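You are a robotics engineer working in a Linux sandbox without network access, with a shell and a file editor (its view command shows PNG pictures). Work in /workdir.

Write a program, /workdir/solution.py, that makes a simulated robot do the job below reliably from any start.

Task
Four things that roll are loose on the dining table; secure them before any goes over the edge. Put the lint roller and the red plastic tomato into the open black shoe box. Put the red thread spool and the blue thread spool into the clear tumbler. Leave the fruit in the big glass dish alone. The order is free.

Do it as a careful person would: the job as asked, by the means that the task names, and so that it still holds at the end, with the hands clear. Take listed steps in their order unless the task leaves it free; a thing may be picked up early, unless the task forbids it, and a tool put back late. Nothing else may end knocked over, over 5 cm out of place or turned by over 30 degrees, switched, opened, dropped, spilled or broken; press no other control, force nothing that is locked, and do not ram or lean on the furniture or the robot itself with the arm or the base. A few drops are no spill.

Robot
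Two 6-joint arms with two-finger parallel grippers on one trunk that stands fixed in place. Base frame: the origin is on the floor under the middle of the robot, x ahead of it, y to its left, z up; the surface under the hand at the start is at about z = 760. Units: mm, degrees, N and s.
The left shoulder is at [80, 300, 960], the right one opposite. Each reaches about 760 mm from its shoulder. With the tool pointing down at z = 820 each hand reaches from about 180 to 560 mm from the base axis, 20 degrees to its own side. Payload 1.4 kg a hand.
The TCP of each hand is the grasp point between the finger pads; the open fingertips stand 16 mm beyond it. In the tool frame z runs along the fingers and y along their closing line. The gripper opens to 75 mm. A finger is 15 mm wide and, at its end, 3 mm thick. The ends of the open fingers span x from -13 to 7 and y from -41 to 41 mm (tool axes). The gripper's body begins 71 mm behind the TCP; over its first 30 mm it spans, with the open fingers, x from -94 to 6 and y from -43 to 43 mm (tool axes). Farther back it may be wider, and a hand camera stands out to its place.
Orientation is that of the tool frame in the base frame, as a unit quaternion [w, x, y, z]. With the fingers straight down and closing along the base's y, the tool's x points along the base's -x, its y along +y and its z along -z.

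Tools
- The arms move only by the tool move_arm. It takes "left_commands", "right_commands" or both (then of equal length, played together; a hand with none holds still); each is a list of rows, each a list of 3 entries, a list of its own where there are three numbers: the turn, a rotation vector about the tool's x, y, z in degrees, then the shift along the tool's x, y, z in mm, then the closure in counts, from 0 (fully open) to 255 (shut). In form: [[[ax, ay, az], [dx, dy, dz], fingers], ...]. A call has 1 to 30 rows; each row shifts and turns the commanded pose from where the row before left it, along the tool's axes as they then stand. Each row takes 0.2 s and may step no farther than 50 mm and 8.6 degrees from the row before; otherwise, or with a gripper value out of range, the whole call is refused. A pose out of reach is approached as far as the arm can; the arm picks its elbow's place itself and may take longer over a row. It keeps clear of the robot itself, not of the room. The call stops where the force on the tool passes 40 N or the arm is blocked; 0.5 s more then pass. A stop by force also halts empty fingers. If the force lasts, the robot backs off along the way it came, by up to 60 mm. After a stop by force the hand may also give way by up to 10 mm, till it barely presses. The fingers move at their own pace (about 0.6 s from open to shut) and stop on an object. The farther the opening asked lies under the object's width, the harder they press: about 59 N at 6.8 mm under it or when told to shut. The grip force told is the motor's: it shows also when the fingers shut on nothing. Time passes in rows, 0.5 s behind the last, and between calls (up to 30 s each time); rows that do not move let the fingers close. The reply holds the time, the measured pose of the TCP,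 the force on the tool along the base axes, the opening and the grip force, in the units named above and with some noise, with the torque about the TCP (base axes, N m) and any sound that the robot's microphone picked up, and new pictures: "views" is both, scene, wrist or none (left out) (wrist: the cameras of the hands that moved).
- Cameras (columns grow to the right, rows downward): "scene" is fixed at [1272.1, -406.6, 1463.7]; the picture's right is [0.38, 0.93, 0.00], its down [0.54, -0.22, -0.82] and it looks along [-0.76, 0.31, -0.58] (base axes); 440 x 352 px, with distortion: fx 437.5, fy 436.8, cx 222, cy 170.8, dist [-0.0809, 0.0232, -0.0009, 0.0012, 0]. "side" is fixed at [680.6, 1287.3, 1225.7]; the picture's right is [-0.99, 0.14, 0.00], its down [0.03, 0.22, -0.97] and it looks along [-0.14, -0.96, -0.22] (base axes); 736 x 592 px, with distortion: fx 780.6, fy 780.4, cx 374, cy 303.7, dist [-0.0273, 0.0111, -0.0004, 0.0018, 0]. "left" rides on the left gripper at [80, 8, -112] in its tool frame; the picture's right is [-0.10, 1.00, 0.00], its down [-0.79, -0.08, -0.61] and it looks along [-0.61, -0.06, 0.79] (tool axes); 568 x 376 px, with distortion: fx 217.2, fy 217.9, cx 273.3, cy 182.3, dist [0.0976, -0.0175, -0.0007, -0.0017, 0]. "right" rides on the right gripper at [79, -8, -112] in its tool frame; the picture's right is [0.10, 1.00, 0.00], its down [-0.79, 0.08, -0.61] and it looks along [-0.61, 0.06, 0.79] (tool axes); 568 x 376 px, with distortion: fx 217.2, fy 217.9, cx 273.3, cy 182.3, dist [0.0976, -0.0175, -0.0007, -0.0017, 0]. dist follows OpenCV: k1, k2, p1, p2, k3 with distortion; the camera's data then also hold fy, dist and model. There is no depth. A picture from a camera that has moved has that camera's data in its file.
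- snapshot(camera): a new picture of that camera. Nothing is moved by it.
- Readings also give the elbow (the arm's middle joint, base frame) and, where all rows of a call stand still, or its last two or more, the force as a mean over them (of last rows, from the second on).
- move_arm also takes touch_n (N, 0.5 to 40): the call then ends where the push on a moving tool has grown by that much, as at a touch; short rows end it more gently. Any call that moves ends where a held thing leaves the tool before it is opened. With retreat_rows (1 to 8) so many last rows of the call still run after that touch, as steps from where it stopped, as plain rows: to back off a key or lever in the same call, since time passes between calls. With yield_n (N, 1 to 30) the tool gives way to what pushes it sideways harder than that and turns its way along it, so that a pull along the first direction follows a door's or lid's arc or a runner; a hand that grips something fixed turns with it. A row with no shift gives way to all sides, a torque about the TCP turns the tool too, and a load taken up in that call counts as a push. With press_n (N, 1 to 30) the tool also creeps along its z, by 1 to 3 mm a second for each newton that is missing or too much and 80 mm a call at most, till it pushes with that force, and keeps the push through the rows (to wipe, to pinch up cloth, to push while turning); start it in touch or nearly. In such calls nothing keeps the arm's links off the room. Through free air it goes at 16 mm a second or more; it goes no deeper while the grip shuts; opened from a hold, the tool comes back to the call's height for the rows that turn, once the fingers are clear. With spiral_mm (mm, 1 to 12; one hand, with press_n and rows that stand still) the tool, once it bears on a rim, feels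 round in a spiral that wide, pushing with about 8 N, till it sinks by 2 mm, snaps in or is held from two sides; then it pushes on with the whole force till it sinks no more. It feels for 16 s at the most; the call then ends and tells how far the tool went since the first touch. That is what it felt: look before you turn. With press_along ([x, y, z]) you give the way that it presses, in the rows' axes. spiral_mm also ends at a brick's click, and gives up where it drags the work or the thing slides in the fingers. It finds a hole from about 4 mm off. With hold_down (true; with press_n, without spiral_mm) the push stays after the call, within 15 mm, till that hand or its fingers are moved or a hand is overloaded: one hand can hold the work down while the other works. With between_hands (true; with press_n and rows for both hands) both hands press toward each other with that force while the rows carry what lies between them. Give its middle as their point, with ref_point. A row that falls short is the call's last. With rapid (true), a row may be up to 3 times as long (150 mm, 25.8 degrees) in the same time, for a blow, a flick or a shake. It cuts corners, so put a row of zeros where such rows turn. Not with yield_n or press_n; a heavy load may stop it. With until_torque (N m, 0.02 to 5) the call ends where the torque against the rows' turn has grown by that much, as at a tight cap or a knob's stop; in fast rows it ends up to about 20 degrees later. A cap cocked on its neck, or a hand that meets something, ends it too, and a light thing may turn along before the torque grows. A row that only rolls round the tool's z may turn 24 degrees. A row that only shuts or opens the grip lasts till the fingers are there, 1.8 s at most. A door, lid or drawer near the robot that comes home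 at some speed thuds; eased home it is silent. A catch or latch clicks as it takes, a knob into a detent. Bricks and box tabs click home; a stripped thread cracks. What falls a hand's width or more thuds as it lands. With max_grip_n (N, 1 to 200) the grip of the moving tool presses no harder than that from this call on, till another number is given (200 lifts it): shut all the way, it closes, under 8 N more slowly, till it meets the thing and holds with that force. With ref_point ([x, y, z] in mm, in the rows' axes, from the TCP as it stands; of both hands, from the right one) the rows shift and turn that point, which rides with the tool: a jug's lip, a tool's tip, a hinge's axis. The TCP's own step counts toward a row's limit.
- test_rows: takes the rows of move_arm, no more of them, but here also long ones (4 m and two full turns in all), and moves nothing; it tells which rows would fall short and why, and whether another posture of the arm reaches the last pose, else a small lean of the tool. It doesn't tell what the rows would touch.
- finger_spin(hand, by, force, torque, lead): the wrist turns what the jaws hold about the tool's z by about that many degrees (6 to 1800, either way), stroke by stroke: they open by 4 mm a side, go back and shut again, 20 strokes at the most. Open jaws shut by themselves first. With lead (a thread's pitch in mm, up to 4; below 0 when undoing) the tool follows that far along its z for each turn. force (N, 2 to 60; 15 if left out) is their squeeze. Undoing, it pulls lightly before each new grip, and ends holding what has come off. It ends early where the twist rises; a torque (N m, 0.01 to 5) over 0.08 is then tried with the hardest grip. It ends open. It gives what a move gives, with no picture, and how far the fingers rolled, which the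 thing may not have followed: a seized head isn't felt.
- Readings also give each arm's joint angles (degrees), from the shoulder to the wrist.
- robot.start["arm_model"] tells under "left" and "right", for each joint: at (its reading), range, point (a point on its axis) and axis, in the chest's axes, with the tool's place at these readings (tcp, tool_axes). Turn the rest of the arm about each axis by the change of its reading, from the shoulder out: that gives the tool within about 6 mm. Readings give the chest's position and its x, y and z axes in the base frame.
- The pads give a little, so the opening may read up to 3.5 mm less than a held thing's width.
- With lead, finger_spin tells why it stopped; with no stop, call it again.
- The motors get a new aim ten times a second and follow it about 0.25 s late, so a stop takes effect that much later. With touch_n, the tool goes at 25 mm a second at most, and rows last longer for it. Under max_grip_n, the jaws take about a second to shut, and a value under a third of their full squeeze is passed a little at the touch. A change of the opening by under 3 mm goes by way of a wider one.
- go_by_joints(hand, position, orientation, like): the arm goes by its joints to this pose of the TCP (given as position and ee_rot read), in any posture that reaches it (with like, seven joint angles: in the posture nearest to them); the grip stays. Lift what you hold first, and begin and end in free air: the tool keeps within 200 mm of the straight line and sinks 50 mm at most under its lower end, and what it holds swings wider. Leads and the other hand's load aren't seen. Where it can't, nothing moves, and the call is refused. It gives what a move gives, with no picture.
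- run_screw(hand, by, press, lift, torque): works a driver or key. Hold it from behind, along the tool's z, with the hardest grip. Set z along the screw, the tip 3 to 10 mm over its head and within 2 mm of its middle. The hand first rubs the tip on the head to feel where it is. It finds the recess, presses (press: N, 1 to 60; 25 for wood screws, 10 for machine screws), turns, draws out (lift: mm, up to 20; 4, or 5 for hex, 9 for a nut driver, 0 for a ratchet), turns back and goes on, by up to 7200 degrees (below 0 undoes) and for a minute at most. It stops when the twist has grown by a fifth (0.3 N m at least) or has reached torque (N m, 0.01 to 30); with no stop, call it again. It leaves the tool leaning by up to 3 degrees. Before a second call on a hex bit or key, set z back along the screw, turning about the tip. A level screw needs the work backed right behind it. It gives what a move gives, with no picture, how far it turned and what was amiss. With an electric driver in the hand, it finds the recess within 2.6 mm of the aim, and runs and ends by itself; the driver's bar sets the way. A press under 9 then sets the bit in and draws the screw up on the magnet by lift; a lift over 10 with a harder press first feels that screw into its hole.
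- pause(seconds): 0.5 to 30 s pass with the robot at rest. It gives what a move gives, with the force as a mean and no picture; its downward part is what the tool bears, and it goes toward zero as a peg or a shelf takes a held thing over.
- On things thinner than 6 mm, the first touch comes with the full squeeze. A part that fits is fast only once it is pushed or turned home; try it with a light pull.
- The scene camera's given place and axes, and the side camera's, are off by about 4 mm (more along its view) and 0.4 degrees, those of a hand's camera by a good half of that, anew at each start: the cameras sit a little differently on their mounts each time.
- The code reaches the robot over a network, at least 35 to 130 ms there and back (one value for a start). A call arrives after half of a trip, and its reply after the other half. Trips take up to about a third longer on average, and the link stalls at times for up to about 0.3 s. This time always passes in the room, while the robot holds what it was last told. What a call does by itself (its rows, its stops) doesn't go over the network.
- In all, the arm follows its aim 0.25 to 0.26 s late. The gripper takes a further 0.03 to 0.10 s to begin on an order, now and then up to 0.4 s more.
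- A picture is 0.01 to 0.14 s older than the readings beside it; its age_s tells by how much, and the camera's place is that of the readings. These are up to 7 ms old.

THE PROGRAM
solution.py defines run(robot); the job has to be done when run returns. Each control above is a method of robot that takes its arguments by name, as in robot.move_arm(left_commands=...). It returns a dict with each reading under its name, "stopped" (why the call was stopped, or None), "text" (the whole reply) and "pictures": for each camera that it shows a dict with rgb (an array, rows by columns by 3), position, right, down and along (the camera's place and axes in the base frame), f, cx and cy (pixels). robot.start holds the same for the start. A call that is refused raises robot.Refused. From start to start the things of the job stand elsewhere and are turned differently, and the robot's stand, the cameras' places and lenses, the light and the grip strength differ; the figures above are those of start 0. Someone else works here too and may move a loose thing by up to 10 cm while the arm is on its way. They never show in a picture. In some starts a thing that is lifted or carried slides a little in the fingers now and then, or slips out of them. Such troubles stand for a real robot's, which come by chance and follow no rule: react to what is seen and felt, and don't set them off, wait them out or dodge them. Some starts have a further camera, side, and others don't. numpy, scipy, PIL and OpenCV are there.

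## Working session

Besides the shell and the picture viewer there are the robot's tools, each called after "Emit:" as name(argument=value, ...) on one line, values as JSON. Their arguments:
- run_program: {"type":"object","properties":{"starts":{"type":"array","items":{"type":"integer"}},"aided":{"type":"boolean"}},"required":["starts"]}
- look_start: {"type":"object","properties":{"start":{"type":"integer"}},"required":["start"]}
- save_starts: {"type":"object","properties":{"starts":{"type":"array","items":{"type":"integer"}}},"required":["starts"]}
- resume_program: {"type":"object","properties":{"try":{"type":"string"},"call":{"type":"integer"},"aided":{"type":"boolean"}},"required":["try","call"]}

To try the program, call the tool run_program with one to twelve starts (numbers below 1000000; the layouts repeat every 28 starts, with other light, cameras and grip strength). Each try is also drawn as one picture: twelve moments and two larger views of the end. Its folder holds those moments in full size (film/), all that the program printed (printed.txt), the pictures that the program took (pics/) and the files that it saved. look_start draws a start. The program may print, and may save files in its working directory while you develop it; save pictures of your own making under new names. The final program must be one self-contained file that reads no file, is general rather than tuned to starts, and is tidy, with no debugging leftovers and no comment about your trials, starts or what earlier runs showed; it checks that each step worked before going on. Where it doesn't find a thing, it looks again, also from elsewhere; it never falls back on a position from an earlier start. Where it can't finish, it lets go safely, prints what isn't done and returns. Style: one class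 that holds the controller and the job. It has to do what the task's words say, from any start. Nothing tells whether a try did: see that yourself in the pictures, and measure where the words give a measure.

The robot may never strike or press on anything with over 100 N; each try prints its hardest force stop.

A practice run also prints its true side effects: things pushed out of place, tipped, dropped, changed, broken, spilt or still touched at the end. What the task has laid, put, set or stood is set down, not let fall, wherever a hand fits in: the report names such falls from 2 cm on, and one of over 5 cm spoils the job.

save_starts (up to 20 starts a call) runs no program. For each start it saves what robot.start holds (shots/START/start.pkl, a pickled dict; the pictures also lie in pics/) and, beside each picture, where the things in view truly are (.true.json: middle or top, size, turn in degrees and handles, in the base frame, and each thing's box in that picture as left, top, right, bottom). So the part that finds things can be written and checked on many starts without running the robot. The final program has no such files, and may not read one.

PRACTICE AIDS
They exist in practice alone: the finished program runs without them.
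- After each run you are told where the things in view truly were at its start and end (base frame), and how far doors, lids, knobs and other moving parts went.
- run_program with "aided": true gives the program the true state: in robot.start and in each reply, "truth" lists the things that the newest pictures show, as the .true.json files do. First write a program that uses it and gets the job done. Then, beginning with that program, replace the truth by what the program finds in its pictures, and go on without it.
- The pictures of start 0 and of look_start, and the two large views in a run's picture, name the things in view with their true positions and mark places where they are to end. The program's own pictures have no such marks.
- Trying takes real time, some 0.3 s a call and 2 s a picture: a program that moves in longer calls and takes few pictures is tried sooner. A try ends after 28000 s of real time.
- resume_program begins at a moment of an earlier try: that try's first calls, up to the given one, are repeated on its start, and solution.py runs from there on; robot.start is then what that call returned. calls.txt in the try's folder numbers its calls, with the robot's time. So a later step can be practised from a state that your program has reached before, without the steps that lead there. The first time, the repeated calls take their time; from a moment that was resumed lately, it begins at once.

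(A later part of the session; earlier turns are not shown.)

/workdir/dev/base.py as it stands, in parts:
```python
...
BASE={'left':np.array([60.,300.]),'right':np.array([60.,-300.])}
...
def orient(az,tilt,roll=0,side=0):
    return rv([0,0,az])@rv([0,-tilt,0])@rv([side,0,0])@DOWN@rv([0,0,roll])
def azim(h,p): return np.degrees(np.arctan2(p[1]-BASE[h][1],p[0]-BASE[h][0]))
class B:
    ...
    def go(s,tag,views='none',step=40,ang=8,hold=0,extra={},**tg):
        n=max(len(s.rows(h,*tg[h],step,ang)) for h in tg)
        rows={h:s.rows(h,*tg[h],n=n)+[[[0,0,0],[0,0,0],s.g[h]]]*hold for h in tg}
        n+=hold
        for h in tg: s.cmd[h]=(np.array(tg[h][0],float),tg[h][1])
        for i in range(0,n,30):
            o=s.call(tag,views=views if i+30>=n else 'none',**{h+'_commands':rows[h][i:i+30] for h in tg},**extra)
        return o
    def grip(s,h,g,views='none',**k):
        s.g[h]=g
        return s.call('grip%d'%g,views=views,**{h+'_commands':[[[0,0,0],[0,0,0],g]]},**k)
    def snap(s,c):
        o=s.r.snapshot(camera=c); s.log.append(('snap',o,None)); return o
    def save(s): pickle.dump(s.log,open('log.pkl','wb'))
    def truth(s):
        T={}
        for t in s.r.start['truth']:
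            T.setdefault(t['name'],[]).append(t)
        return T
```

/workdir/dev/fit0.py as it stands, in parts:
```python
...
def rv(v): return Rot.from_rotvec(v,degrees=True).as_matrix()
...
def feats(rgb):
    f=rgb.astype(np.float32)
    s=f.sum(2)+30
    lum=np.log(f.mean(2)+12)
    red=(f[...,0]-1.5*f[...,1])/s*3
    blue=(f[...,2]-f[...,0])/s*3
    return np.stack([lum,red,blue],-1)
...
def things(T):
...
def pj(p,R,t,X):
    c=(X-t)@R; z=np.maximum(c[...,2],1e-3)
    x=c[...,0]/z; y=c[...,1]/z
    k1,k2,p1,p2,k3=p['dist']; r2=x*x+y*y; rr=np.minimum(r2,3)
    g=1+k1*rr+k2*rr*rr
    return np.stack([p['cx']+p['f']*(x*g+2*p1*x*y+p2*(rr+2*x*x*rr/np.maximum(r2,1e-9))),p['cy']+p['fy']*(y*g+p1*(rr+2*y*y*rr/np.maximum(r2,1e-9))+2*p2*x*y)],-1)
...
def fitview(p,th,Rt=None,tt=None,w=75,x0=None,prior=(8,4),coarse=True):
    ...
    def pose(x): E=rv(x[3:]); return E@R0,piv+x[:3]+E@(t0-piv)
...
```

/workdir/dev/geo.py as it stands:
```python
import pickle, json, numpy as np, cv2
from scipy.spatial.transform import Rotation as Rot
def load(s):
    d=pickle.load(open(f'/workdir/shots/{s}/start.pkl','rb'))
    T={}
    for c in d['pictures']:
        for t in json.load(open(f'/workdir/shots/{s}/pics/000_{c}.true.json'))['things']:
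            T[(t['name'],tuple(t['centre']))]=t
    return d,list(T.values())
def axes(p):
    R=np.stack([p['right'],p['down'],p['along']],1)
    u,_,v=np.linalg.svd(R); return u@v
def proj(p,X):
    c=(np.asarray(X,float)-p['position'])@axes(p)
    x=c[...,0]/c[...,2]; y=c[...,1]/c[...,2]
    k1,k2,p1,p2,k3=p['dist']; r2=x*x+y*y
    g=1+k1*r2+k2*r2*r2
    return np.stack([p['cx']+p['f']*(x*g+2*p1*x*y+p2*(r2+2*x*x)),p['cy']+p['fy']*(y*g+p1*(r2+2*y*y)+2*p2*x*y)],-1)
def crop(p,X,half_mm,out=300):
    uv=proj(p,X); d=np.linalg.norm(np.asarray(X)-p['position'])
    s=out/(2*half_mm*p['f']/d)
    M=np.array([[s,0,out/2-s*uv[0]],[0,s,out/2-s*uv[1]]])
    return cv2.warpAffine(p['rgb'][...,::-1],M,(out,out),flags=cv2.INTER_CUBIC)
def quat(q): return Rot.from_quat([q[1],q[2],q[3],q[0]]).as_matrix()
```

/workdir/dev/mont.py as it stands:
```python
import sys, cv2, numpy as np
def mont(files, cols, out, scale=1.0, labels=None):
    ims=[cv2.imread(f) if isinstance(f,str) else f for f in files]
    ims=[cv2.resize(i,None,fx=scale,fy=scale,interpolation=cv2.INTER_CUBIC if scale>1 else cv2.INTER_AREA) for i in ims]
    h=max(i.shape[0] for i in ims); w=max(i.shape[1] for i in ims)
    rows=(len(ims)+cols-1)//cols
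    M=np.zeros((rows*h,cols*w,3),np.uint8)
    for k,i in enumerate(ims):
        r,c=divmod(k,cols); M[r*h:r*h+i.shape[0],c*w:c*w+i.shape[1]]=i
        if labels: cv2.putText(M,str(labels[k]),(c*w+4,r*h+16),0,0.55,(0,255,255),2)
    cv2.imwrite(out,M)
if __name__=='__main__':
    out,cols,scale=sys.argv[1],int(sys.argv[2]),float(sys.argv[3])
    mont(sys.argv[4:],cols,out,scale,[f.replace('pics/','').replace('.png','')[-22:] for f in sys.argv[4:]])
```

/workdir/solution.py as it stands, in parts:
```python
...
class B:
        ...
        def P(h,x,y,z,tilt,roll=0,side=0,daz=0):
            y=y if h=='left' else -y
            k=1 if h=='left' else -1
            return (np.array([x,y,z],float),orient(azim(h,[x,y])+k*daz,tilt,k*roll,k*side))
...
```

View /workdir/dev/m_right.png

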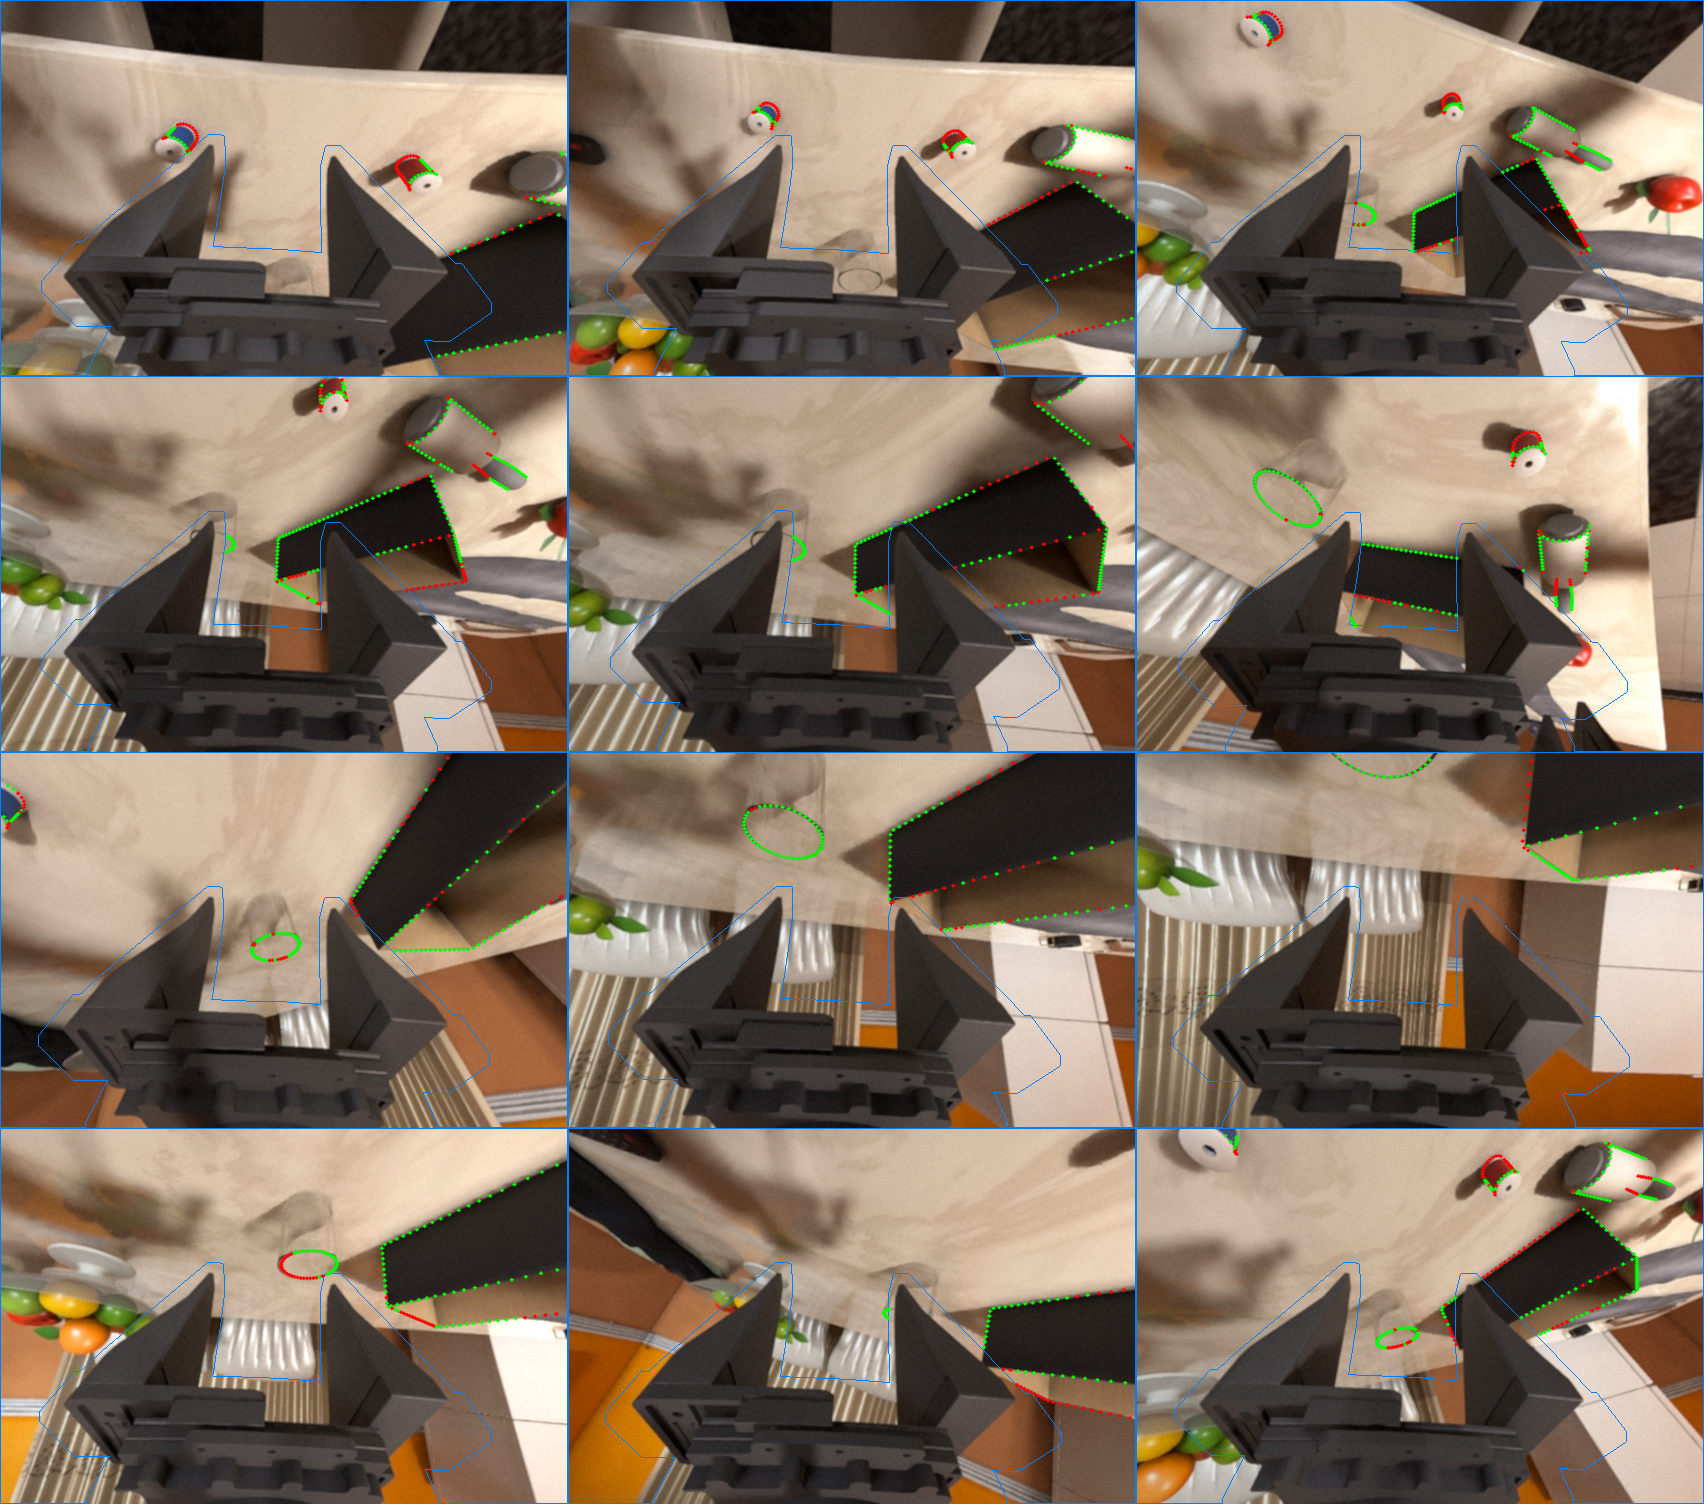

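```bash
cd /workdir
cat > dev/t3.py <<'E'
import sys; sys.path.insert(0,'dev')
from fit0 import *
from mont import mont
np.set_printoptions(suppress=True,linewidth=200,precision=1)
g=np.arange(-75,76,1.5); gz=np.arange(-3,95,1.5)
G=np.stack(np.meshgrid(g,g,gz,indexing='ij'),-1).reshape(-1,3)
red=np.zeros(len(G)); grn=np.zeros(len(G)); n=0
fits={}
for s in range(40):
    d,T=load(s); th=things(T); t=[t for t in T if t['name']=='plastic tomato'][0]
    for c in ('side','scene'):
        p=d['pictures'][c]
        f=fitview(p,th,prior=(4,.4),coarse=False); 
        f=fitview(p,th,prior=(4,.4),coarse=False,x0=f['x']); fits[s,c]=f['x']
        X=G@rv([0,0,t['yaw']]).T+[t['centre'][0],t['centre'][1],760]
        uv=pj(p,*f['pose'],X).astype(np.float32)
        F=feats(p['rgb']); rgb=p['rgb'].astype(np.float32)
        r=(F[...,1]>.45).astype(np.float32); gg=((rgb[...,1]>rgb[...,0]*.97)&(rgb[...,1]>rgb[...,2]*1.08)).astype(np.float32)
        samp=lambda m:ndi.map_coordinates(m,[uv[:,1],uv[:,0]],order=1)
        a=samp(r); b=samp(gg)
        core=np.linalg.norm(G-[0,0,36],axis=1)<20
        if (a+b)[core].mean()<.9: continue
        red+=np.clip(a+b*.6,0,1); grn+=np.clip(a+b,0,1); n+=1
print(n, np.std(list(fits.values()),0))
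pickle.dump(fits,open('dev/fixedfits.pkl','wb'))
V=(red/n).reshape(len(g),len(g),len(gz)); W=(grn/n).reshape(V.shape)
np.savez('dev/tomato.npz',V=V,W=W,g=g,gz=gz)
ims=[cv2.resize(cv2.applyColorMap((np.clip((A.max(ax)-.4)/.6,0,1)*255).astype(np.uint8).T[::-1],cv2.COLORMAP_JET),None,fx=4,fy=4,interpolation=cv2.INTER_NEAREST) for A in (V,W) for ax in (2,1,0)]
mont(ims,3,'dev/m1.png')
B=ndi.binary_opening(V>.86,iterations=3); P=G[B.ravel()]
print(P.mean(0),P.min(0),P.max(0))
for a in range(0,180,15):
    u=rv([0,0,a])[:,0]; s=P@u; print(a,round(np.ptp(s)+1.5,1), P[s>s.max()-1].mean(0),P[s<s.min()+1].mean(0))
E
time python3 dev/t3.py
```

```text
9 [1.4 1.7 1.4 0.2 0.2 0.2]
[10.9 21.5 27.8] [-22.5 -21.   -3. ] [42.  61.5 64.5]
0 66.0 [42.  21.4 30.4] [-22.5  25.8  29.8]
15 67.5 [40.8 33.  28.6] [-20.8  11.3  17. ]
30 68.1 [37.4 40.9 25.5] [-19.3   8.3  18.2]
45 71.5 [26.2 57.8 21.8] [  3.8 -18.8  27.8]
60 80.6 [23.8 59.6 22.1] [  5.7 -20.4  27.6]
75 84.4 [21.6 60.1 23.9] [  6.5 -21.   27.5]
90 84.0 [16.5 61.5 28.5] [  6.5 -21.   27.5]
105 78.9 [12.  60.  30.8] [  6.5 -21.   27.5]
120 70.3 [ 4.8 56.4 33. ] [  7.9 -20.1  26.8]
135 63.0 [-17.2  38.2  27.8] [30.6 -0.9 36.5]
150 66.6 [-20.6  33.7  26.3] [40.1 11.1 33. ]
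165 68.5 [-22.5  30.   25.1] [41.7 14.3 30. ]
real	0m14.220s
user	0m21.787s
sys	0m0.987s
```

View /workdir/dev/m1.png

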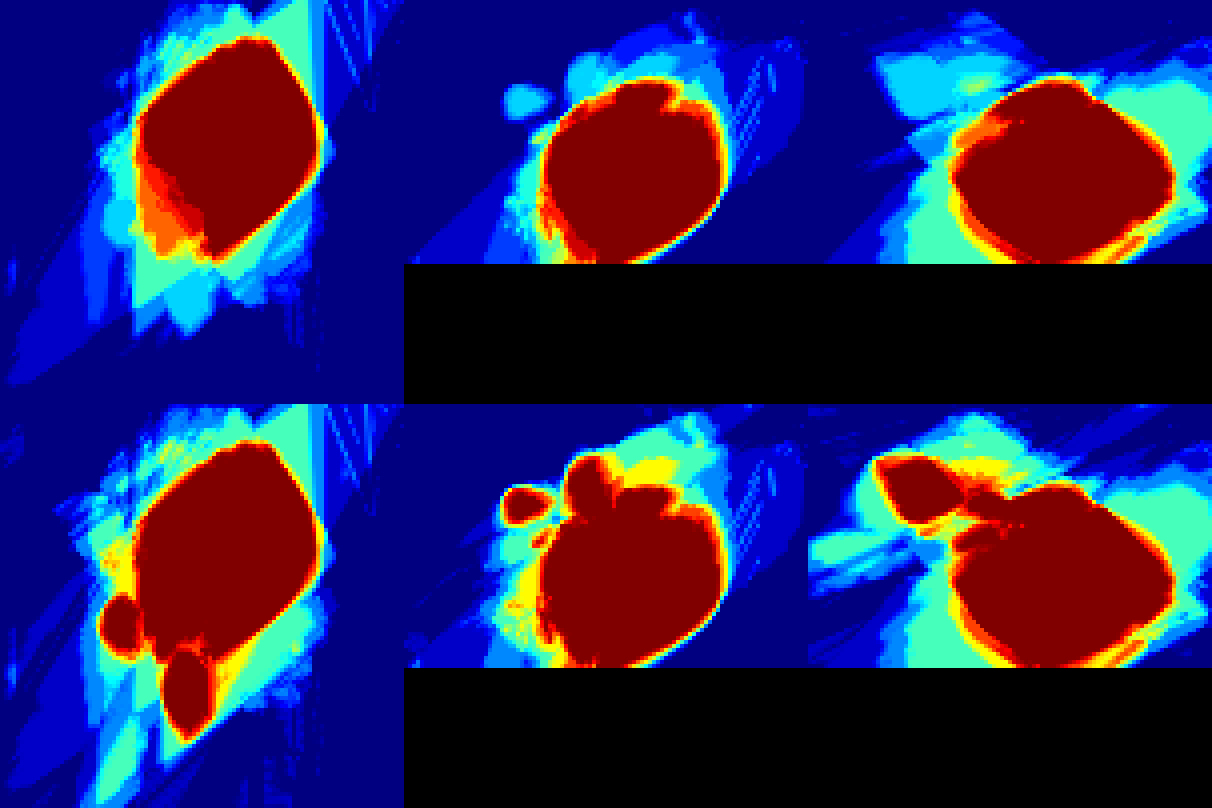

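```bash
cd /workdir; sed -i 's/G-\[0,0,36\],axis=1)<20/G-[11,21,32],axis=1)<26/; s/core\].mean()<.9:/core].mean()<.97:/; s/fx=4,fy=4/fx=3,fy=3/' dev/t3.py; python3 dev/t3.py
```

```text
18 [1.4 1.7 1.4 0.2 0.2 0.2]
[10.  21.  27.4] [-22.5 -12.   -3. ] [42. 54. 63.]
0 66.0 [42.  17.7 26.1] [-22.5  21.4  33. ]
15 66.2 [41.1 25.6 26.2] [-22.1  15.9  34.7]
30 65.1 [37.7 34.4 25.6] [-18.9   7.5  21. ]
45 63.0 [30.8 44.2 24.8] [-12.8   0.8  22.3]
60 63.7 [23.9 48.4 25.1] [-5.8 -4.9 22.1]
75 65.0 [14.2 52.5 27.7] [ 10.8 -11.   24.4]
90 67.5 [ 5.1 54.  31.9] [ 15.3 -12.   29.9]
105 69.5 [ 3.3 54.  33.2] [ 16.3 -12.   31.8]
120 66.9 [-2.9 50.8 31.2] [ 19.9 -10.2  33.2]
135 63.0 [-10.2  45.2  29.9] [30.9 -0.6 31.7]
150 66.6 [-19.6  34.2  28.1] [40.8 11.  27.4]
165 67.8 [-21.8  27.4  29.9] [42.  13.7 26.7]
```

View /workdir/dev/m1.png

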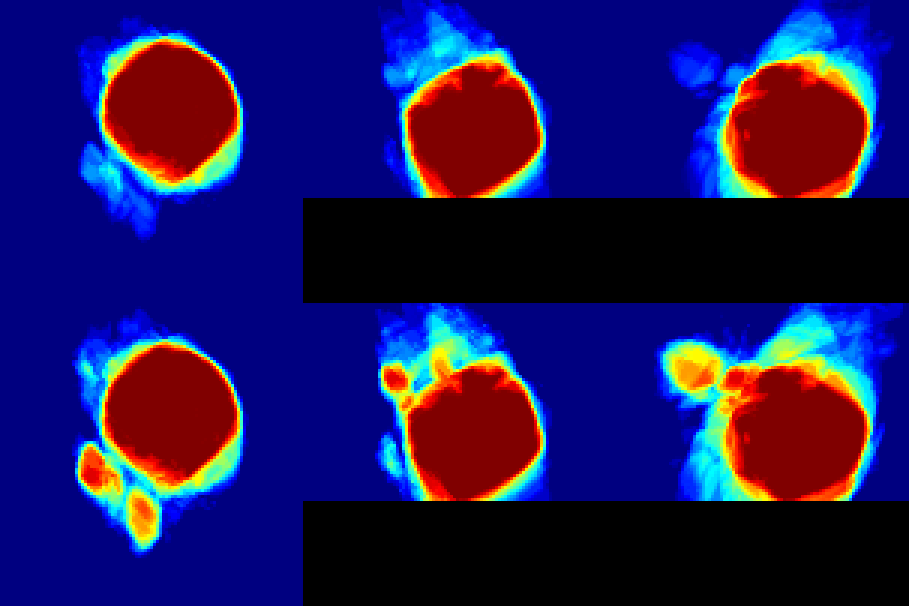

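```bash
cd /workdir; cat > dev/mk.sh <<'E'
#!/bin/bash
# exploration build: geo + fit0 + base + script
( grep -v "^import sys" dev/geo.py; sed -n '3,/^if __name__/p' dev/fit0.py | head -n -1; cat dev/base.py; cat dev/base2.py; cat $1 ) > solution.py
E
chmod +x dev/mk.sh
cat > dev/base2.py <<'E'
np.set_printoptions(suppress=True,linewidth=200,precision=1)
class C(B):
    def __init__(s,robot):
        super().__init__(robot); s.x={h:np.zeros(6) for h in BASE}; s.th=things(robot.start['truth']); s.T=s.truth()
        for h in BASE: s.fit(h,robot.start)
    def fit(s,h,o):
        p,R=s.pose(h); f=fitview(o['pictures'][h],s.th,R,p,o[h+'_gripper_width'],x0=s.x[h])
        if f:
            sd=np.sqrt(np.diag(f['C'])); print('   fit',f['x'],sd)
            k=np.r_[4/(4+sd[:3]**2),1/(1+sd[3:]**2)]; s.x[h]=s.x[h]+k*(f['x']-s.x[h])
    def to(s,tag,h,p,R,look=False,settle=2,step=30,fit=True,**extra):
        x=s.x[h]; pr=np.array(p,float)-x[:3]; Rr=rv(x[3:]).T@R
        o=s.go(tag,step=step,extra=extra,**{h:(pr,Rr)})
        if o['stopped']: s.cmd[h]=s.pose(h); settle=0
        for i in range(settle):
            e=pr-s.pose(h)[0]
            if np.linalg.norm(e)<1.2: break
            s.go(' settle',**{h:(s.cmd[h][0]+np.clip(e,-8,8),Rr)})
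        print('   true tcp',s.pose(h)[0]+s.x[h][:3],'want',np.array(p,float))
        if look: s.look(h,fit)
        return o
    def look(s,h,fit=True):
        o=s.snap(h); o.update({k:v for k,v in s.last.items() if k not in o})
        if fit: s.fit(h,o)
        s.tell(o)
    def tell(s,o):
        print('   truth',[(t['name'][:7],t['centre'],t.get('yaw'),t.get('tilt')) for t in o['truth'] if 'size' in t])
    def drop(s,n): s.th=[t for t in s.th if t[0]!=n]
E
cat > dev/e2.py <<'E'
def run(robot):
    b=C(robot)
    try:
        t=b.T['plastic tomato'][0]; c=np.r_[t['centre'][:2],760]+rv([0,0,t['yaw']])@[10,21,32]
        h='left'
        def wrap(a): return (a+90)%180-90
        for nm,d in (('leaf',80),('free',5)):
            R=orient(wrap(t['yaw']+d+90),0)
            b.to('hover',h,c+[0,0,110],R,look=True)
            b.to('pre',h,c+[0,0,65],R,look=True)
            for z in (45,30,15,4):
                o=b.to('down'+nm,h,c+[0,0,z],R,step=8,settle=0); b.look(h,False)
            b.snap('side')
            b.grip(h,255,max_grip_n=30); b.look(h,False)
            b.to('lift',h,c+[0,0,30],R,step=10,settle=0); b.look(h,False)
            b.to('set',h,c+[0,0,4],R,step=10,settle=1)
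            b.grip(h,0); b.look(h,False)
            t=[t for t in b.log[-1][1]['truth'] if t['name']=='plastic tomato'][0]; c=np.r_[t['centre'][:2],760]+rv([0,0,t['yaw']])@[10,21,32]
            b.to('up',h,c+[0,0,110],R,step=15,settle=0)
        # roller
        r=b.T['lint roller'][0]; u=rv([0,0,r['yaw']])[:,0]; c=np.array(r['centre'])+u*35
        R=orient(wrap(r['yaw']),15)
        b.to('hover',h,c+[0,0,150],R,look=True)
        b.to('pre',h,c+[0,0,60],R,look=True)
        b.to('down',h,c+[0,0,3],R,step=10); b.look(h,False); b.drop('roller')
        b.grip(h,255,max_grip_n=200)
        b.to('lift',h,c+[0,0,170],R,step=20,settle=0); b.look(h)
        R2=orient(-40,15)
        b.to('over',h,[600,70,955],orient(-30,35),settle=0); b.look(h)
        b.snap('side')
        b.to('back',h,c+[0,0,170],R,settle=0)
        b.to('set',h,c+[0,0,38],R,step=20); b.look(h,False)
        b.grip(h,0); b.look(h,False)
        b.to('up',h,c+[0,0,170],R,settle=0)
        b.to('home',h,[400,300,950],orient(0,0),settle=0)
        h='right'
        tb=np.array(b.T['tumbler'][0]['centre'],float)
        for k,(n,sp) in enumerate(zip(('red','blue'),b.T['thread spool'])):
            c=np.r_[sp['centre'][:2],803]; R=orient(azim(h,c),20)
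            b.g[h]=60
            b.to('hover',h,c+[0,0,130],R,look=True)
            b.to('pre',h,c+[0,0,40],R,look=True)
            b.to('down',h,c+[0,0,2-4*k],R,step=10); b.look(h,False); b.drop(n)
            b.grip(h,255); b.look(h,False)
            b.to('lift',h,c+[0,0,110],R,step=20,settle=0); b.look(h)
            R=orient(azim(h,tb),20)
            b.to('over',h,np.r_[tb[:2],913],R,look=True)
            z=(895,838)[k]
            b.to('in',h,np.r_[tb[:2]-[3,0],z],R,step=8); b.look(h); b.snap('side')
            b.grip(h,135); b.look(h,False)
            b.to('up',h,np.r_[tb[:2],930],R,step=15,settle=0); b.look(h,False); b.snap('side')
    finally:
        b.save()
E
dev/mk.sh dev/e2.py; python3 -c "import solution"
```

```text
(no output)
```

Emit:
run_program(starts=[13], aided=true)

```text
start 13: the program ran to its end; ended at 115 s after 134 calls; force stops 0; side effects: none; picture: runs/004_start13/film.png
truly, at the start (base frame, mm): thread spool middle [455.0, -173.0, 781.0], turned -77.0 degrees; tumbler middle [585.0, -189.0, 806.0], turned -78.0 degrees; thread spool middle [512.0, -286.0, 781.0], turned -139.0 degrees; plastic tomato middle [485.0, 374.0, 796.0], turned -77.0 degrees; shoe box middle [696.0, 67.0, 818.0], turned -175.0 degrees; lint roller middle [449.0, 120.0, 785.0], turned -107.0 degrees; roll of the lint roller middle [434.0, 71.0, 785.0], turned to 0.0 degrees (shut 0.0, open 360.0); remote control middle [510.0, -690.0, 769.0], turned -10.0 degrees
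truly, at the end (base frame, mm): thread spool middle [579.0, -190.0, 793.0], turned -83.0 degrees; tumbler middle [585.0, -189.0, 806.0], turned -77.0 degrees; thread spool middle [584.0, -191.0, 836.0], turned -129.0 degrees; plastic tomato middle [486.0, 376.0, 796.0], turned -81.0 degrees; shoe box middle [696.0, 67.0, 818.0], turned -175.0 degrees; lint roller middle [458.0, 122.0, 785.0], turned -106.0 degrees; roll of the lint roller middle [444.0, 73.0, 785.0], turned to -0.2 degrees (shut 0.0, open 360.0)
truly, parts that move: roll of the lint roller turns from 0 (shut) to 360 (open) degrees: 0 at the start, -0.2 to 0 on the way, -0.2 at the end
122.0, 785.0], -106.0, 9), ('remote ', [510.0, -690.0, 769.0], -10.0, 0)]
over right t 104.7 cmd [ 588.6 -187.8  916.4] err [ 1.4  1.1 -4.5] [ 0.1 -0.5 -0. ] F [-15.2, -3.6, -3.6] w 26.5 49.6 
 settle right t 105.7 cmd [ 587.3 -188.8  920.9] err [  0.8   0.2 -11.2] [-0.2  0.3 -0.2] F [-10.0, -2.1, -3.4] w 26.5 50.4 
 settle right t 106.5 cmd [ 587.8 -188.   927.6] err [ 2.2  0.2 -0.8] [ 0.3 -1.  -0.1] F [-10.7, -1.6, -2.2] w 26.5 49.9 
   true tcp [ 586.4 -189.   923.4] want [ 585. -189.  913.]
   fit [-0.9 -1.4 -6.3 -1.9  1.9  3.8] [0.8 0.5 1.  0.3 0.5 0.2]
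   truth [('thread ', [577.0, -191.0, 793.0], -83.0, 0), ('tumbler', [585.0, -189.0, 806.0], -77.0, 0), ('thread ', [587.0, -190.0, 902.0], -129.0, 1), ('plastic', [486.0, 376.0, 796.0], -81.0, 4), ('shoe bo', [696.0, 67.0, 818.0], -175.0, 0), ('lint ro', [458.0, 122.0, 785.0], -106.0, 9)]
in right t 109.5 cmd [ 583.3 -187.6  843.7] err [-0.3 -0.1 15.5] [ 0.3 -0.9  0. ] F [6.4, 0.5, 9.5] w 26.5 50.0 
 settle right t 110.3 cmd [ 583.6 -187.5  835.7] err [ 1.2 -0.4 22.5] [ 0.3 -1.3  0. ] F [4.4, 0.3, 10.4] w 26.5 49.9 
 settle right t 111.1 cmd [ 582.1 -187.2  827.7] err [ 3.7  0.1 30.2] [ 0.5 -2.3  0. ] F [-0.1, -0.9, 10.5] w 26.4 50.0 
   true tcp [ 584.5 -188.5  852.2] want [ 582. -189.  838.]
   fit [-0.5 -1.8 -4.4 -2.5  0.4  4.2] [0.6 0.3 0.7 0.2 0.3 0.2]
   truth [('thread ', [579.0, -190.0, 793.0], -83.0, 1), ('tumbler', [585.0, -189.0, 806.0], -77.0, 0), ('thread ', [584.0, -190.0, 836.0], -129.0, 1), ('plastic', [486.0, 376.0, 796.0], -81.0, 4), ('shoe bo', [696.0, 67.0, 818.0], -175.0, 0), ('lint ro', [458.0, 122.0, 785.0], -106.0, 9)]
grip135 right t 112.3 cmd [ 582.1 -187.2  827.7] err [ 0.9 -0.5  5. ] [ 0.2 -0.6  0. ] F [0.9, 0.2, 2.2] w 35.4 0.0 
   truth [('thread ', [579.0, -190.0, 793.0], -83.0, 0), ('tumbler', [585.0, -189.0, 806.0], -77.0, 0), ('thread ', [584.0, -191.0, 836.0], -129.0, 0), ('plastic', [486.0, 376.0, 796.0], -81.0, 4), ('shoe bo', [696.0, 67.0, 818.0], -175.0, 0), ('lint ro', [458.0, 122.0, 785.0], -106.0, 9)]
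up right t 114.6 cmd [ 585.5 -187.2  934.6] err [-0.2  0.4 -1.3] [-0.2 -1.  -0.1] F [-10.4, -1.9, -3.6] w 35.4 0.0 
   true tcp [ 584.8 -188.6  928.7] want [ 585. -189.  930.]
   truth [('thread ', [579.0, -190.0, 793.0], -83.0, 0), ('tumbler', [585.0, -189.0, 806.0], -77.0, 0), ('thread ', [584.0, -191.0, 836.0], -129.0, 0), ('plastic', [486.0, 376.0, 796.0], -81.0, 4), ('shoe bo', [696.0, 67.0, 818.0], -175.0, 0), ('lint ro', [458.0, 122.0, 785.0], -106.0, 9)]
```

```bash
cd /workdir; python3 - <<'E'
import re
for l in open('runs/004_start13/printed.txt'):
    l=l.rstrip()
    if l.startswith('   truth'):
        T=eval(l[9:]); 
        try: ch=[t for t in T if t not in prev]
        except NameError: ch=T
        prev=T
        if ch: print('   TR',ch)
    elif l.startswith('   fit'): print(l[:40])
    else: print(re.sub(r' t \S+| cmd \[[^]]*\]','',l))
E
```

```text
   fit [-0.1  0.7 -3.5 -1.5  0.2  2.9] [
   fit [-3.6  3.2  2.1 -1.2  1.2  3.7] [
hover left err [ 0.1 -3.6  1.3] [-0.1 -0.3  0. ] F [-10.7, -0.1, -2.1] w 75.0 0.0
 settle left err [ 0.2 -3.7  2.7] [-0.1 -0.4  0. ] F [0.5, -0.9, 0.0] w 75.0 0.0
 settle left err [ 0.8 -3.8  3.9] [-0.1 -0.4  0. ] F [-2.0, -2.1, 1.1] w 75.0 0.0
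   true tcp [508.3 368.9 903.2] want [507.7 369.  902. ]
   fit [-6.3  8.6  2.2 -1.   0.1  3.1] [
   TR [('thread ', [455.0, -173.0, 781.0], -77.0, 0), ('tumbler', [585.0, -189.0, 806.0], -78.0, 0), ('thread ', [512.0, -286.0, 781.0], -139.0, 0), ('plastic', [485.0, 374.0, 796.0], -77.0, 4), ('shoe bo', [696.0, 67.0, 818.0], -175.0, 0), ('lint ro', [449.0, 120.0, 785.0], -107.0, 0), ('remote ', [510.0, -690.0, 769.0], -10.0, 0)]
pre left err [1.7 0.6 4.8] [ 0.  -0.8  0.3] F [-8.5, -1.0, -0.1] w 75.0 0.1
 settle left err [2.4 0.  4.9] [-0.  -0.5  0.2] F [1.8, 0.2, 1.9] w 75.0 0.0
   true tcp [508.4 368.4 857.1] want [507.7 369.  857. ]
   fit [-2.6  4.7  1.8  0.1 -0.2  3.5] [
downleaf left err [0.2 0.7 6.4] [ 0.3 -0.3  0.1] F [-0.8, -0.1, 1.7] w 75.0 0.1
   true tcp [507.9 369.7 843.4] want [507.7 369.  837. ]
downleaf left err [2.2 0.3 7.9] [ 0.3 -0.7  0.1] F [0.7, -0.2, 1.3] w 75.0 0.2
   true tcp [509.9 369.3 829.9] want [507.7 369.  822. ]
downleaf left err [1.4 0.5 7.7] [ 0.3 -0.5  0.1] F [-3.8, -0.2, 1.3] w 75.0 0.1
   true tcp [509.1 369.5 814.7] want [507.7 369.  807. ]
   TR [('plastic', [483.0, 380.0, 793.0], -78.0, 16)]
downleaf left err [1.6 0.4 6.6] [ 0.4 -0.6  0.1] F [-2.5, -1.0, 1.5] w 75.0 0.0
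   true tcp [509.3 369.4 802.6] want [507.7 369.  796. ]
   TR [('plastic', [484.0, 381.0, 793.0], -80.0, 15)]
grip255 left err [1.9 0.9 6.3] [ 0.4 -0.7  0.1] F [-7.4, -0.7, 2.4] w 68.6 29.5
   TR [('plastic', [486.0, 381.0, 794.0], -80.0, 13)]
lift left err [ -5.8   0.  -10. ] [0.3 1.8 0.1] F [0.2, -0.2, -2.9] w 68.6 29.5
   true tcp [501.9 369.  812. ] want [507.7 369.  822. ]
   TR [('plastic', [478.0, 381.0, 803.0], -80.0, 12)]
set left err [2.6 0.3 7.4] [ 0.4 -0.7  0.1] F [-0.4, -0.1, 1.4] w 68.6 29.3
 settle left err [ 5.   1.1 13.3] [ 0.7 -0.7  0.1] F [6.0, -0.2, 4.9] w 68.6 29.2
   true tcp [510.1 369.7 801.9] want [507.7 369.  796. ]
grip0 left err [1.9 0.4 8.5] [ 0.3 -0.7  0.1] F [-0.6, 0.6, 1.9] w 75.0 0.1
   TR [('plastic', [486.0, 381.0, 795.0], -84.0, 9)]
up left err [-2.  -2.8 -9.7] [0.3 1.1 0.1] F [-0.6, -1.7, -1.7] w 75.0 0.1
   true tcp [505.9 370.4 892.3] want [507.9 373.2 902. ]
hover left err [-1.2 -2.1  2.1] [ 0.3 -0.1 -0.4] F [-10.0, -1.5, -1.8] w 75.0 0.0
 settle left err [-1.2 -2.5  3.5] [ 0.3 -0.5 -0.2] F [-9.0, -2.3, -1.4] w 75.0 0.1
 settle left err [-0.6 -2.3  3.7] [ 0.3 -0.5 -0.2] F [-11.3, -2.4, -2.5] w 75.0 0.2
   true tcp [508.5 373.4 902.1] want [507.9 373.2 902. ]
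   fit [-1.5  1.7 -0.1 -1.   0.   3.2] [
   TR [('plastic', [487.0, 379.0, 796.0], -88.0, 4)]
pre left err [ 0.3 -1.1 -6. ] [-0.1  0.6 -0.3] F [13.8, 2.2, -0.9] w 75.0 0.2
 settle left err [-1.6 -1.5 -8.9] [-0.1  0.9 -0.2] F [-3.8, -0.4, -2.5] w 75.0 0.1
 settle left err [-0.4 -1.7 -4.4] [-0.1  0.2 -0.2] F [-3.5, 0.1, -1.5] w 75.0 0.0
   true tcp [509.1 373.1 861.5] want [507.9 373.2 857. ]
   fit [-3.2  1.  -1.3 -1.  -0.3  3.6] [
downfree left err [-1.2 -2.1 -3.7] [-0.2  0.2 -0.1] F [12.4, 2.3, 0.1] w 75.0 0.0
   true tcp [506.8 371.2 833.3] want [507.9 373.2 837. ]
downfree left err [-1.2 -0.9 -1.2] [-0.1 -0.1  0. ] F [6.1, 1.0, 0.1] w 75.0 0.0
   true tcp [506.8 372.4 820.8] want [507.9 373.2 822. ]
downfree left err [ 0.9 -0.5  4.9] [-0.1 -0.8 -0.1] F [1.3, 0.1, 1.2] w 75.0 0.0
   true tcp [508.9 372.8 811.9] want [507.9 373.2 807. ]
downfree left err [ 1.6 -0.7  6.8] [ 0. -1.  0.] F [3.9, 0.8, 1.1] w 75.0 0.0
   true tcp [509.6 372.6 802.8] want [507.9 373.2 796. ]
grip255 left err [ 1.4 -0.2  6.3] [ 0.  -0.9  0. ] F [6.6, 0.8, 2.7] w 69.5 29.4
   TR [('plastic', [487.0, 377.0, 796.0], -88.0, 4)]
lift left err [-3.  -1.1 -6.5] [-0.2  0.7 -0.1] F [-0.1, 0.3, -1.0] w 69.5 29.9
   true tcp [505.  372.2 815.5] want [507.9 373.2 822. ]
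   TR [('plastic', [483.0, 377.0, 809.0], -88.0, 6)]
set left err [2.8 0.1 7.8] [ 0. -1.  0.] F [5.6, 0.5, 0.5] w 69.5 29.3
 settle left err [ 5.1  0.2 13.7] [ 0.2 -1.4 -0.1] F [7.7, 1.0, 6.6] w 69.5 29.8
   true tcp [510.2 373.3 802. ] want [507.9 373.2 796. ]
grip0 left err [ 2.9 -0.5  7.3] [ 0.1 -0.7 -0.1] F [1.2, -0.1, 0.9] w 75.0 0.2
   TR [('plastic', [488.0, 377.0, 796.0], -88.0, 4)]
up left err [-3.2  1.  -3.1] [ 0.1 -0.1 -0.2] F [5.0, 1.6, 0.4] w 75.0 0.0
   true tcp [506.2 368.8 898.9] want [509.3 367.7 902. ]
hover left err [-1.2 -2.   1.6] [-0.4 -0.4 -0.1] F [-8.8, 6.2, -2.8] w 75.0 0.1
 settle left err [-1.3 -2.7  3. ] [-0.5 -0.4 -0. ] F [-2.2, 0.4, 1.7] w 75.0 0.1
 settle left err [-1.4 -3.4  3.8] [-0.6 -0.5 -0.1] F [3.5, -2.4, 3.2] w 75.0 0.1
   true tcp [438.7  85.9 935.8] want [438.8  86.5 935. ]
   fit [ 0.7  1.3 -4.7 -0.8  0.   3.5] [
   TR [('plastic', [486.0, 376.0, 796.0], -81.0, 4)]
pre left err [ 0.7 -2.   4.7] [-0.6 -0.3 -0. ] F [-3.0, 1.8, 0.0] w 75.0 0.0
 settle left err [-0.2 -3.6  4.5] [-0.6 -0.3 -0. ] F [2.1, -0.9, 2.2] w 75.0 0.0
 settle left err [-0.7 -3.8  4.2] [-0.5 -0.2 -0. ] F [-0.2, -0.6, 1.8] w 75.0 0.1
   true tcp [438.3  86.4 844.7] want [438.8  86.5 845. ]
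   fit [ 1.4  3.3 -4.3 -1.9  0.9  3.4] [
down left err [ 1.9 -1.9  4.8] [-0.6 -0.3  0.2] F [3.1, -2.7, 2.3] w 75.0 0.0
 settle left err [ 0.3 -1.6  3. ] [-0.4  0.   0.3] F [-1.4, 2.2, 1.1] w 75.0 0.1
 settle left err [-1.2 -0.8  1.3] [-0.3  0.2  0.3] F [-2.6, 2.3, -0.2] w 75.0 0.1
   true tcp [437.2  87.3 786.2] want [438.8  86.5 788. ]
grip255 left err [-1.4 -1.1  1. ] [-0.2  0.2  0.1] F [-1.3, 1.4, 1.3] w 49.0 49.6
lift left err [-2.4  1.2 -9.9] [0.3 1.2 0.1] F [0.1, 0.8, -1.5] w 49.0 50.0
   true tcp [436.3  87.7 945.1] want [438.8  86.5 955. ]
   fit [-0.3  0.3 -3.1 -1.   0.1  3.9] [
   TR [('lint ro', [447.0, 120.0, 944.0], -107.0, 1)]
over left err [-3.9 -0.5 -3.6] [0.5 0.4 0.3] F [-8.2, 3.5, -1.9] w 49.0 49.6
   true tcp [596.1  69.5 951.4] want [600.  70. 955.]
   fit [-3.6  0.5 -2.7 -1.1  1.6  2.4] [
   TR [('lint ro', [623.0, 49.0, 961.0], 148.0, 19)]
back left err [ 1.4  0.9 -8.4] [ 0.7  0.8 -0.1] F [10.4, -6.4, 2.1] w 49.0 50.2
   true tcp [440.2  87.5 946.6] want [438.8  86.5 955. ]
set left err [ 2.1 -1.   4.5] [-0.1 -0.8 -0.2] F [3.3, -1.9, 1.1] w 39.0 0.1
 settle left err [ 2.5 -0.5  6.5] [ 0.1 -0.5 -0.2] F [3.8, -1.7, -1.0] w 0.0 37.9 stopped in row 1 (left hand): the held thing left the tool; the commanded pose is now the measured one
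 settle left err [ 3.9 -0.7  8.2] [-0.1 -0.7 -0.2] F [0.7, 0.2, 0.4] w 0.0 38.7
   true tcp [440.2  86.3 824.8] want [438.8  86.5 823. ]
   TR [('lint ro', [458.0, 122.0, 785.0], -106.0, 9)]
grip0 left err [ 3.4 -0.4  6.3] [-0.1 -0.7 -0.2] F [2.0, -1.5, 0.9] w 75.0 0.1
up left err [2.3 0.2 1.9] [-0.1 -0.7 -0.2] F [-7.4, 6.0, -4.1] w 75.0 0.1
   true tcp [441.1  86.8 956.9] want [438.8  86.5 955. ]
home left err [ 5.3 -1.6  3.3] [ 0.2 -0.8 -0.3] F [7.7, -0.5, 2.0] w 75.0 0.0
   true tcp [405.3 298.4 953.3] want [400. 300. 950.]
hover right err [-2.6 -1.4 -4.7] [-0.3  1.2  0.3] F [5.6, 1.9, -0.3] w 57.0 0.0
 settle right err [-0.  -1.2 -2.6] [0.  0.2 0.3] F [-2.4, -1.5, -1.0] w 57.0 0.1
 settle right err [ 1.  -0.6 -1.8] [-0.1  0.5  0.3] F [5.6, 0.3, 1.7] w 57.0 0.0
   true tcp [ 456.  -172.4  933.8] want [ 455. -173.  933.]
   fit [-0.9 -2.1 -3.2 -2.4  1.4  3.9] [
pre right err [ 2.5 -1.   5.1] [-0.5 -0.6  0.2] F [0.7, -0.4, 2.5] w 57.0 0.0
 settle right err [ 2.5 -1.3  5. ] [-0.3 -0.5  0.1] F [3.7, 0.5, 1.7] w 57.0 0.2
   true tcp [ 455.  -173.3  842.9] want [ 455. -173.  843.]
   fit [-0.7 -4.2 -4.3 -2.5  1.2  4. ] [
down right err [ 2.5 -2.3  5.4] [-0.5 -0.6  0.1] F [-2.3, -0.3, 1.7] w 57.0 0.1
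 settle right err [ 2.6 -2.1  5.7] [-0.2 -0.6  0.1] F [-2.0, -2.5, 2.8] w 57.0 0.0
   true tcp [ 455.  -172.8  805.3] want [ 455. -173.  805.]
grip255 right err [ 2.4 -0.6  5.2] [-0.1 -0.5  0.2] F [-0.9, -0.7, 0.5] w 26.5 50.3
   TR [('thread ', [455.0, -173.0, 782.0], -77.0, 0)]
lift right err [-1.9 -1.2 -8.7] [-0.6  0.9  0.1] F [-0.5, -0.9, -2.5] w 26.5 50.2
   true tcp [ 453.1 -174.2  904.3] want [ 455. -173.  913.]
   fit [-2.3 -1.1 -4.2 -2.4  1.2  3.9] [
   TR [('thread ', [452.0, -174.0, 880.0], -77.0, 1)]
over right err [-2.7  2.5  1.2] [-0.2 -0.2  0.6] F [-15.0, -3.1, -3.9] w 26.5 50.4
 settle right err [-0.4  3.   3.5] [-0.  -0.8  0.5] F [-9.3, -1.3, -2.5] w 26.5 49.7
 settle right err [ -3.6   1.7 -10.1] [-0.5  1.3  0.3] F [13.2, 3.2, 1.6] w 26.5 50.0
   true tcp [ 581.8 -190.3  899.4] want [ 585. -189.  913.]
   fit [-1.6  0.5 -7.5 -1.7  1.6  4.5] [
   TR [('thread ', [580.0, -189.0, 874.0], -82.0, 2)]
in right err [-2.9  0.7 -8.8] [-0.1  1.2  0.6] F [12.0, 2.7, 0.9] w 26.5 50.5
 settle right err [-0.5  2.1  4.3] [ 0.4 -0.7  0.6] F [-13.9, -3.5, -3.3] w 26.5 49.9
 settle right err [-3.5  1.6 -9. ] [-0.1  1.4  0.5] F [4.1, 0.7, -0.1] w 26.5 49.6
   true tcp [ 579.  -189.6  886. ] want [ 582. -189.  895.]
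   fit [-1.6  1.3 -7.2 -2.4  0.5  4.5] [
   TR [('thread ', [577.0, -191.0, 864.0], -83.0, 2)]
grip135 right err [-2.6  1.3 -8.6] [-0.1  1.   0.2] F [8.0, 1.6, 1.4] w 35.5 0.0
   TR [('thread ', [577.0, -191.0, 793.0], -83.0, 0), ('tumbler', [585.0, -189.0, 806.0], -77.0, 0)]
up right err [-1.3  0.7 -4.4] [-0.2 -0.4  0.3] F [-6.3, -1.4, -2.0] w 35.5 0.1
   true tcp [ 583.7 -188.3  925.6] want [ 585. -189.  930.]
hover right err [ 1.   1.5 -6.5] [-0.6  0.4  0.1] F [9.8, 0.6, 1.2] w 57.5 0.0
 settle right err [ -0.8   2.1 -10.9] [-0.6  0.6  0.1] F [1.0, -0.1, -0.5] w 57.5 0.1
 settle right err [ -1.5   0.8 -10.6] [-0.5  0.5  0. ] F [-4.1, 1.0, -2.2] w 57.5 0.1
   true tcp [ 511.3 -287.3  933.3] want [ 512. -286.  933.]
   fit [-1.4  1.  -4.5 -1.5  1.8  4.1] [
   TR [('remote ', [510.0, -690.0, 769.0], -10.0, 0)]
pre right err [ 1.6 -1.8  2.1] [-0.1 -0.9 -0. ] F [4.4, 1.0, 1.8] w 57.5 0.1
 settle right err [ 1.8 -2.   1.3] [-0.2 -0.6  0.2] F [1.5, -0.1, 1.4] w 57.5 0.1
   true tcp [ 512.3 -286.2  842.2] want [ 512. -286.  843.]
   fit [-3.  -0.5 -3.  -2.4  0.6  3.1] [
down right err [ 1.1 -2.3  1. ] [-0.7 -0.9 -0.5] F [-4.2, 0.6, 2.5] w 57.5 0.1
 settle right err [ 0.6 -2.6  0.4] [-0.6 -0.7 -0.2] F [0.8, -0.1, 1.9] w 57.5 0.1
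   true tcp [ 511.4 -286.2  800.4] want [ 512. -286.  801.]
grip255 right err [ 0.5 -2.2  0. ] [-0.5 -0.7 -0.1] F [-3.1, 0.4, 0.5] w 26.5 50.0
   TR [('thread ', [512.0, -287.0, 781.0], -139.0, 0)]
lift right err [ -1.6  -0.8 -15.5] [-0.5  1.1 -0.2] F [-0.1, 0.0, -2.5] w 26.5 50.3
   true tcp [ 510.4 -286.8  897.5] want [ 512. -286.  913.]
   fit [-4.2 -1.5 -3.4 -1.9  1.2  3.8] [
   TR [('thread ', [510.0, -287.0, 878.0], -139.0, 2)]
over right err [ 1.4  1.1 -4.5] [ 0.1 -0.5 -0. ] F [-15.2, -3.6, -3.6] w 26.5 49.6
 settle right err [  0.8   0.2 -11.2] [-0.2  0.3 -0.2] F [-10.0, -2.1, -3.4] w 26.5 50.4
 settle right err [ 2.2  0.2 -0.8] [ 0.3 -1.  -0.1] F [-10.7, -1.6, -2.2] w 26.5 49.9
   true tcp [ 586.4 -189.   923.4] want [ 585. -189.  913.]
   fit [-0.9 -1.4 -6.3 -1.9  1.9  3.8] [
   TR [('thread ', [587.0, -190.0, 902.0], -129.0, 1)]
in right err [-0.3 -0.1 15.5] [ 0.3 -0.9  0. ] F [6.4, 0.5, 9.5] w 26.5 50.0
 settle right err [ 1.2 -0.4 22.5] [ 0.3 -1.3  0. ] F [4.4, 0.3, 10.4] w 26.5 49.9
 settle right err [ 3.7  0.1 30.2] [ 0.5 -2.3  0. ] F [-0.1, -0.9, 10.5] w 26.4 50.0
   true tcp [ 584.5 -188.5  852.2] want [ 582. -189.  838.]
   fit [-0.5 -1.8 -4.4 -2.5  0.4  4.2] [
   TR [('thread ', [579.0, -190.0, 793.0], -83.0, 1), ('thread ', [584.0, -190.0, 836.0], -129.0, 1)]
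grip135 right err [ 0.9 -0.5  5. ] [ 0.2 -0.6  0. ] F [0.9, 0.2, 2.2] w 35.4 0.0
   TR [('thread ', [579.0, -190.0, 793.0], -83.0, 0), ('thread ', [584.0, -191.0, 836.0], -129.0, 0)]
up right err [-0.2  0.4 -1.3] [-0.2 -1.  -0.1] F [-10.4, -1.9, -3.6] w 35.4 0.0
   true tcp [ 584.8 -188.6  928.7] want [ 585. -189.  930.]
```

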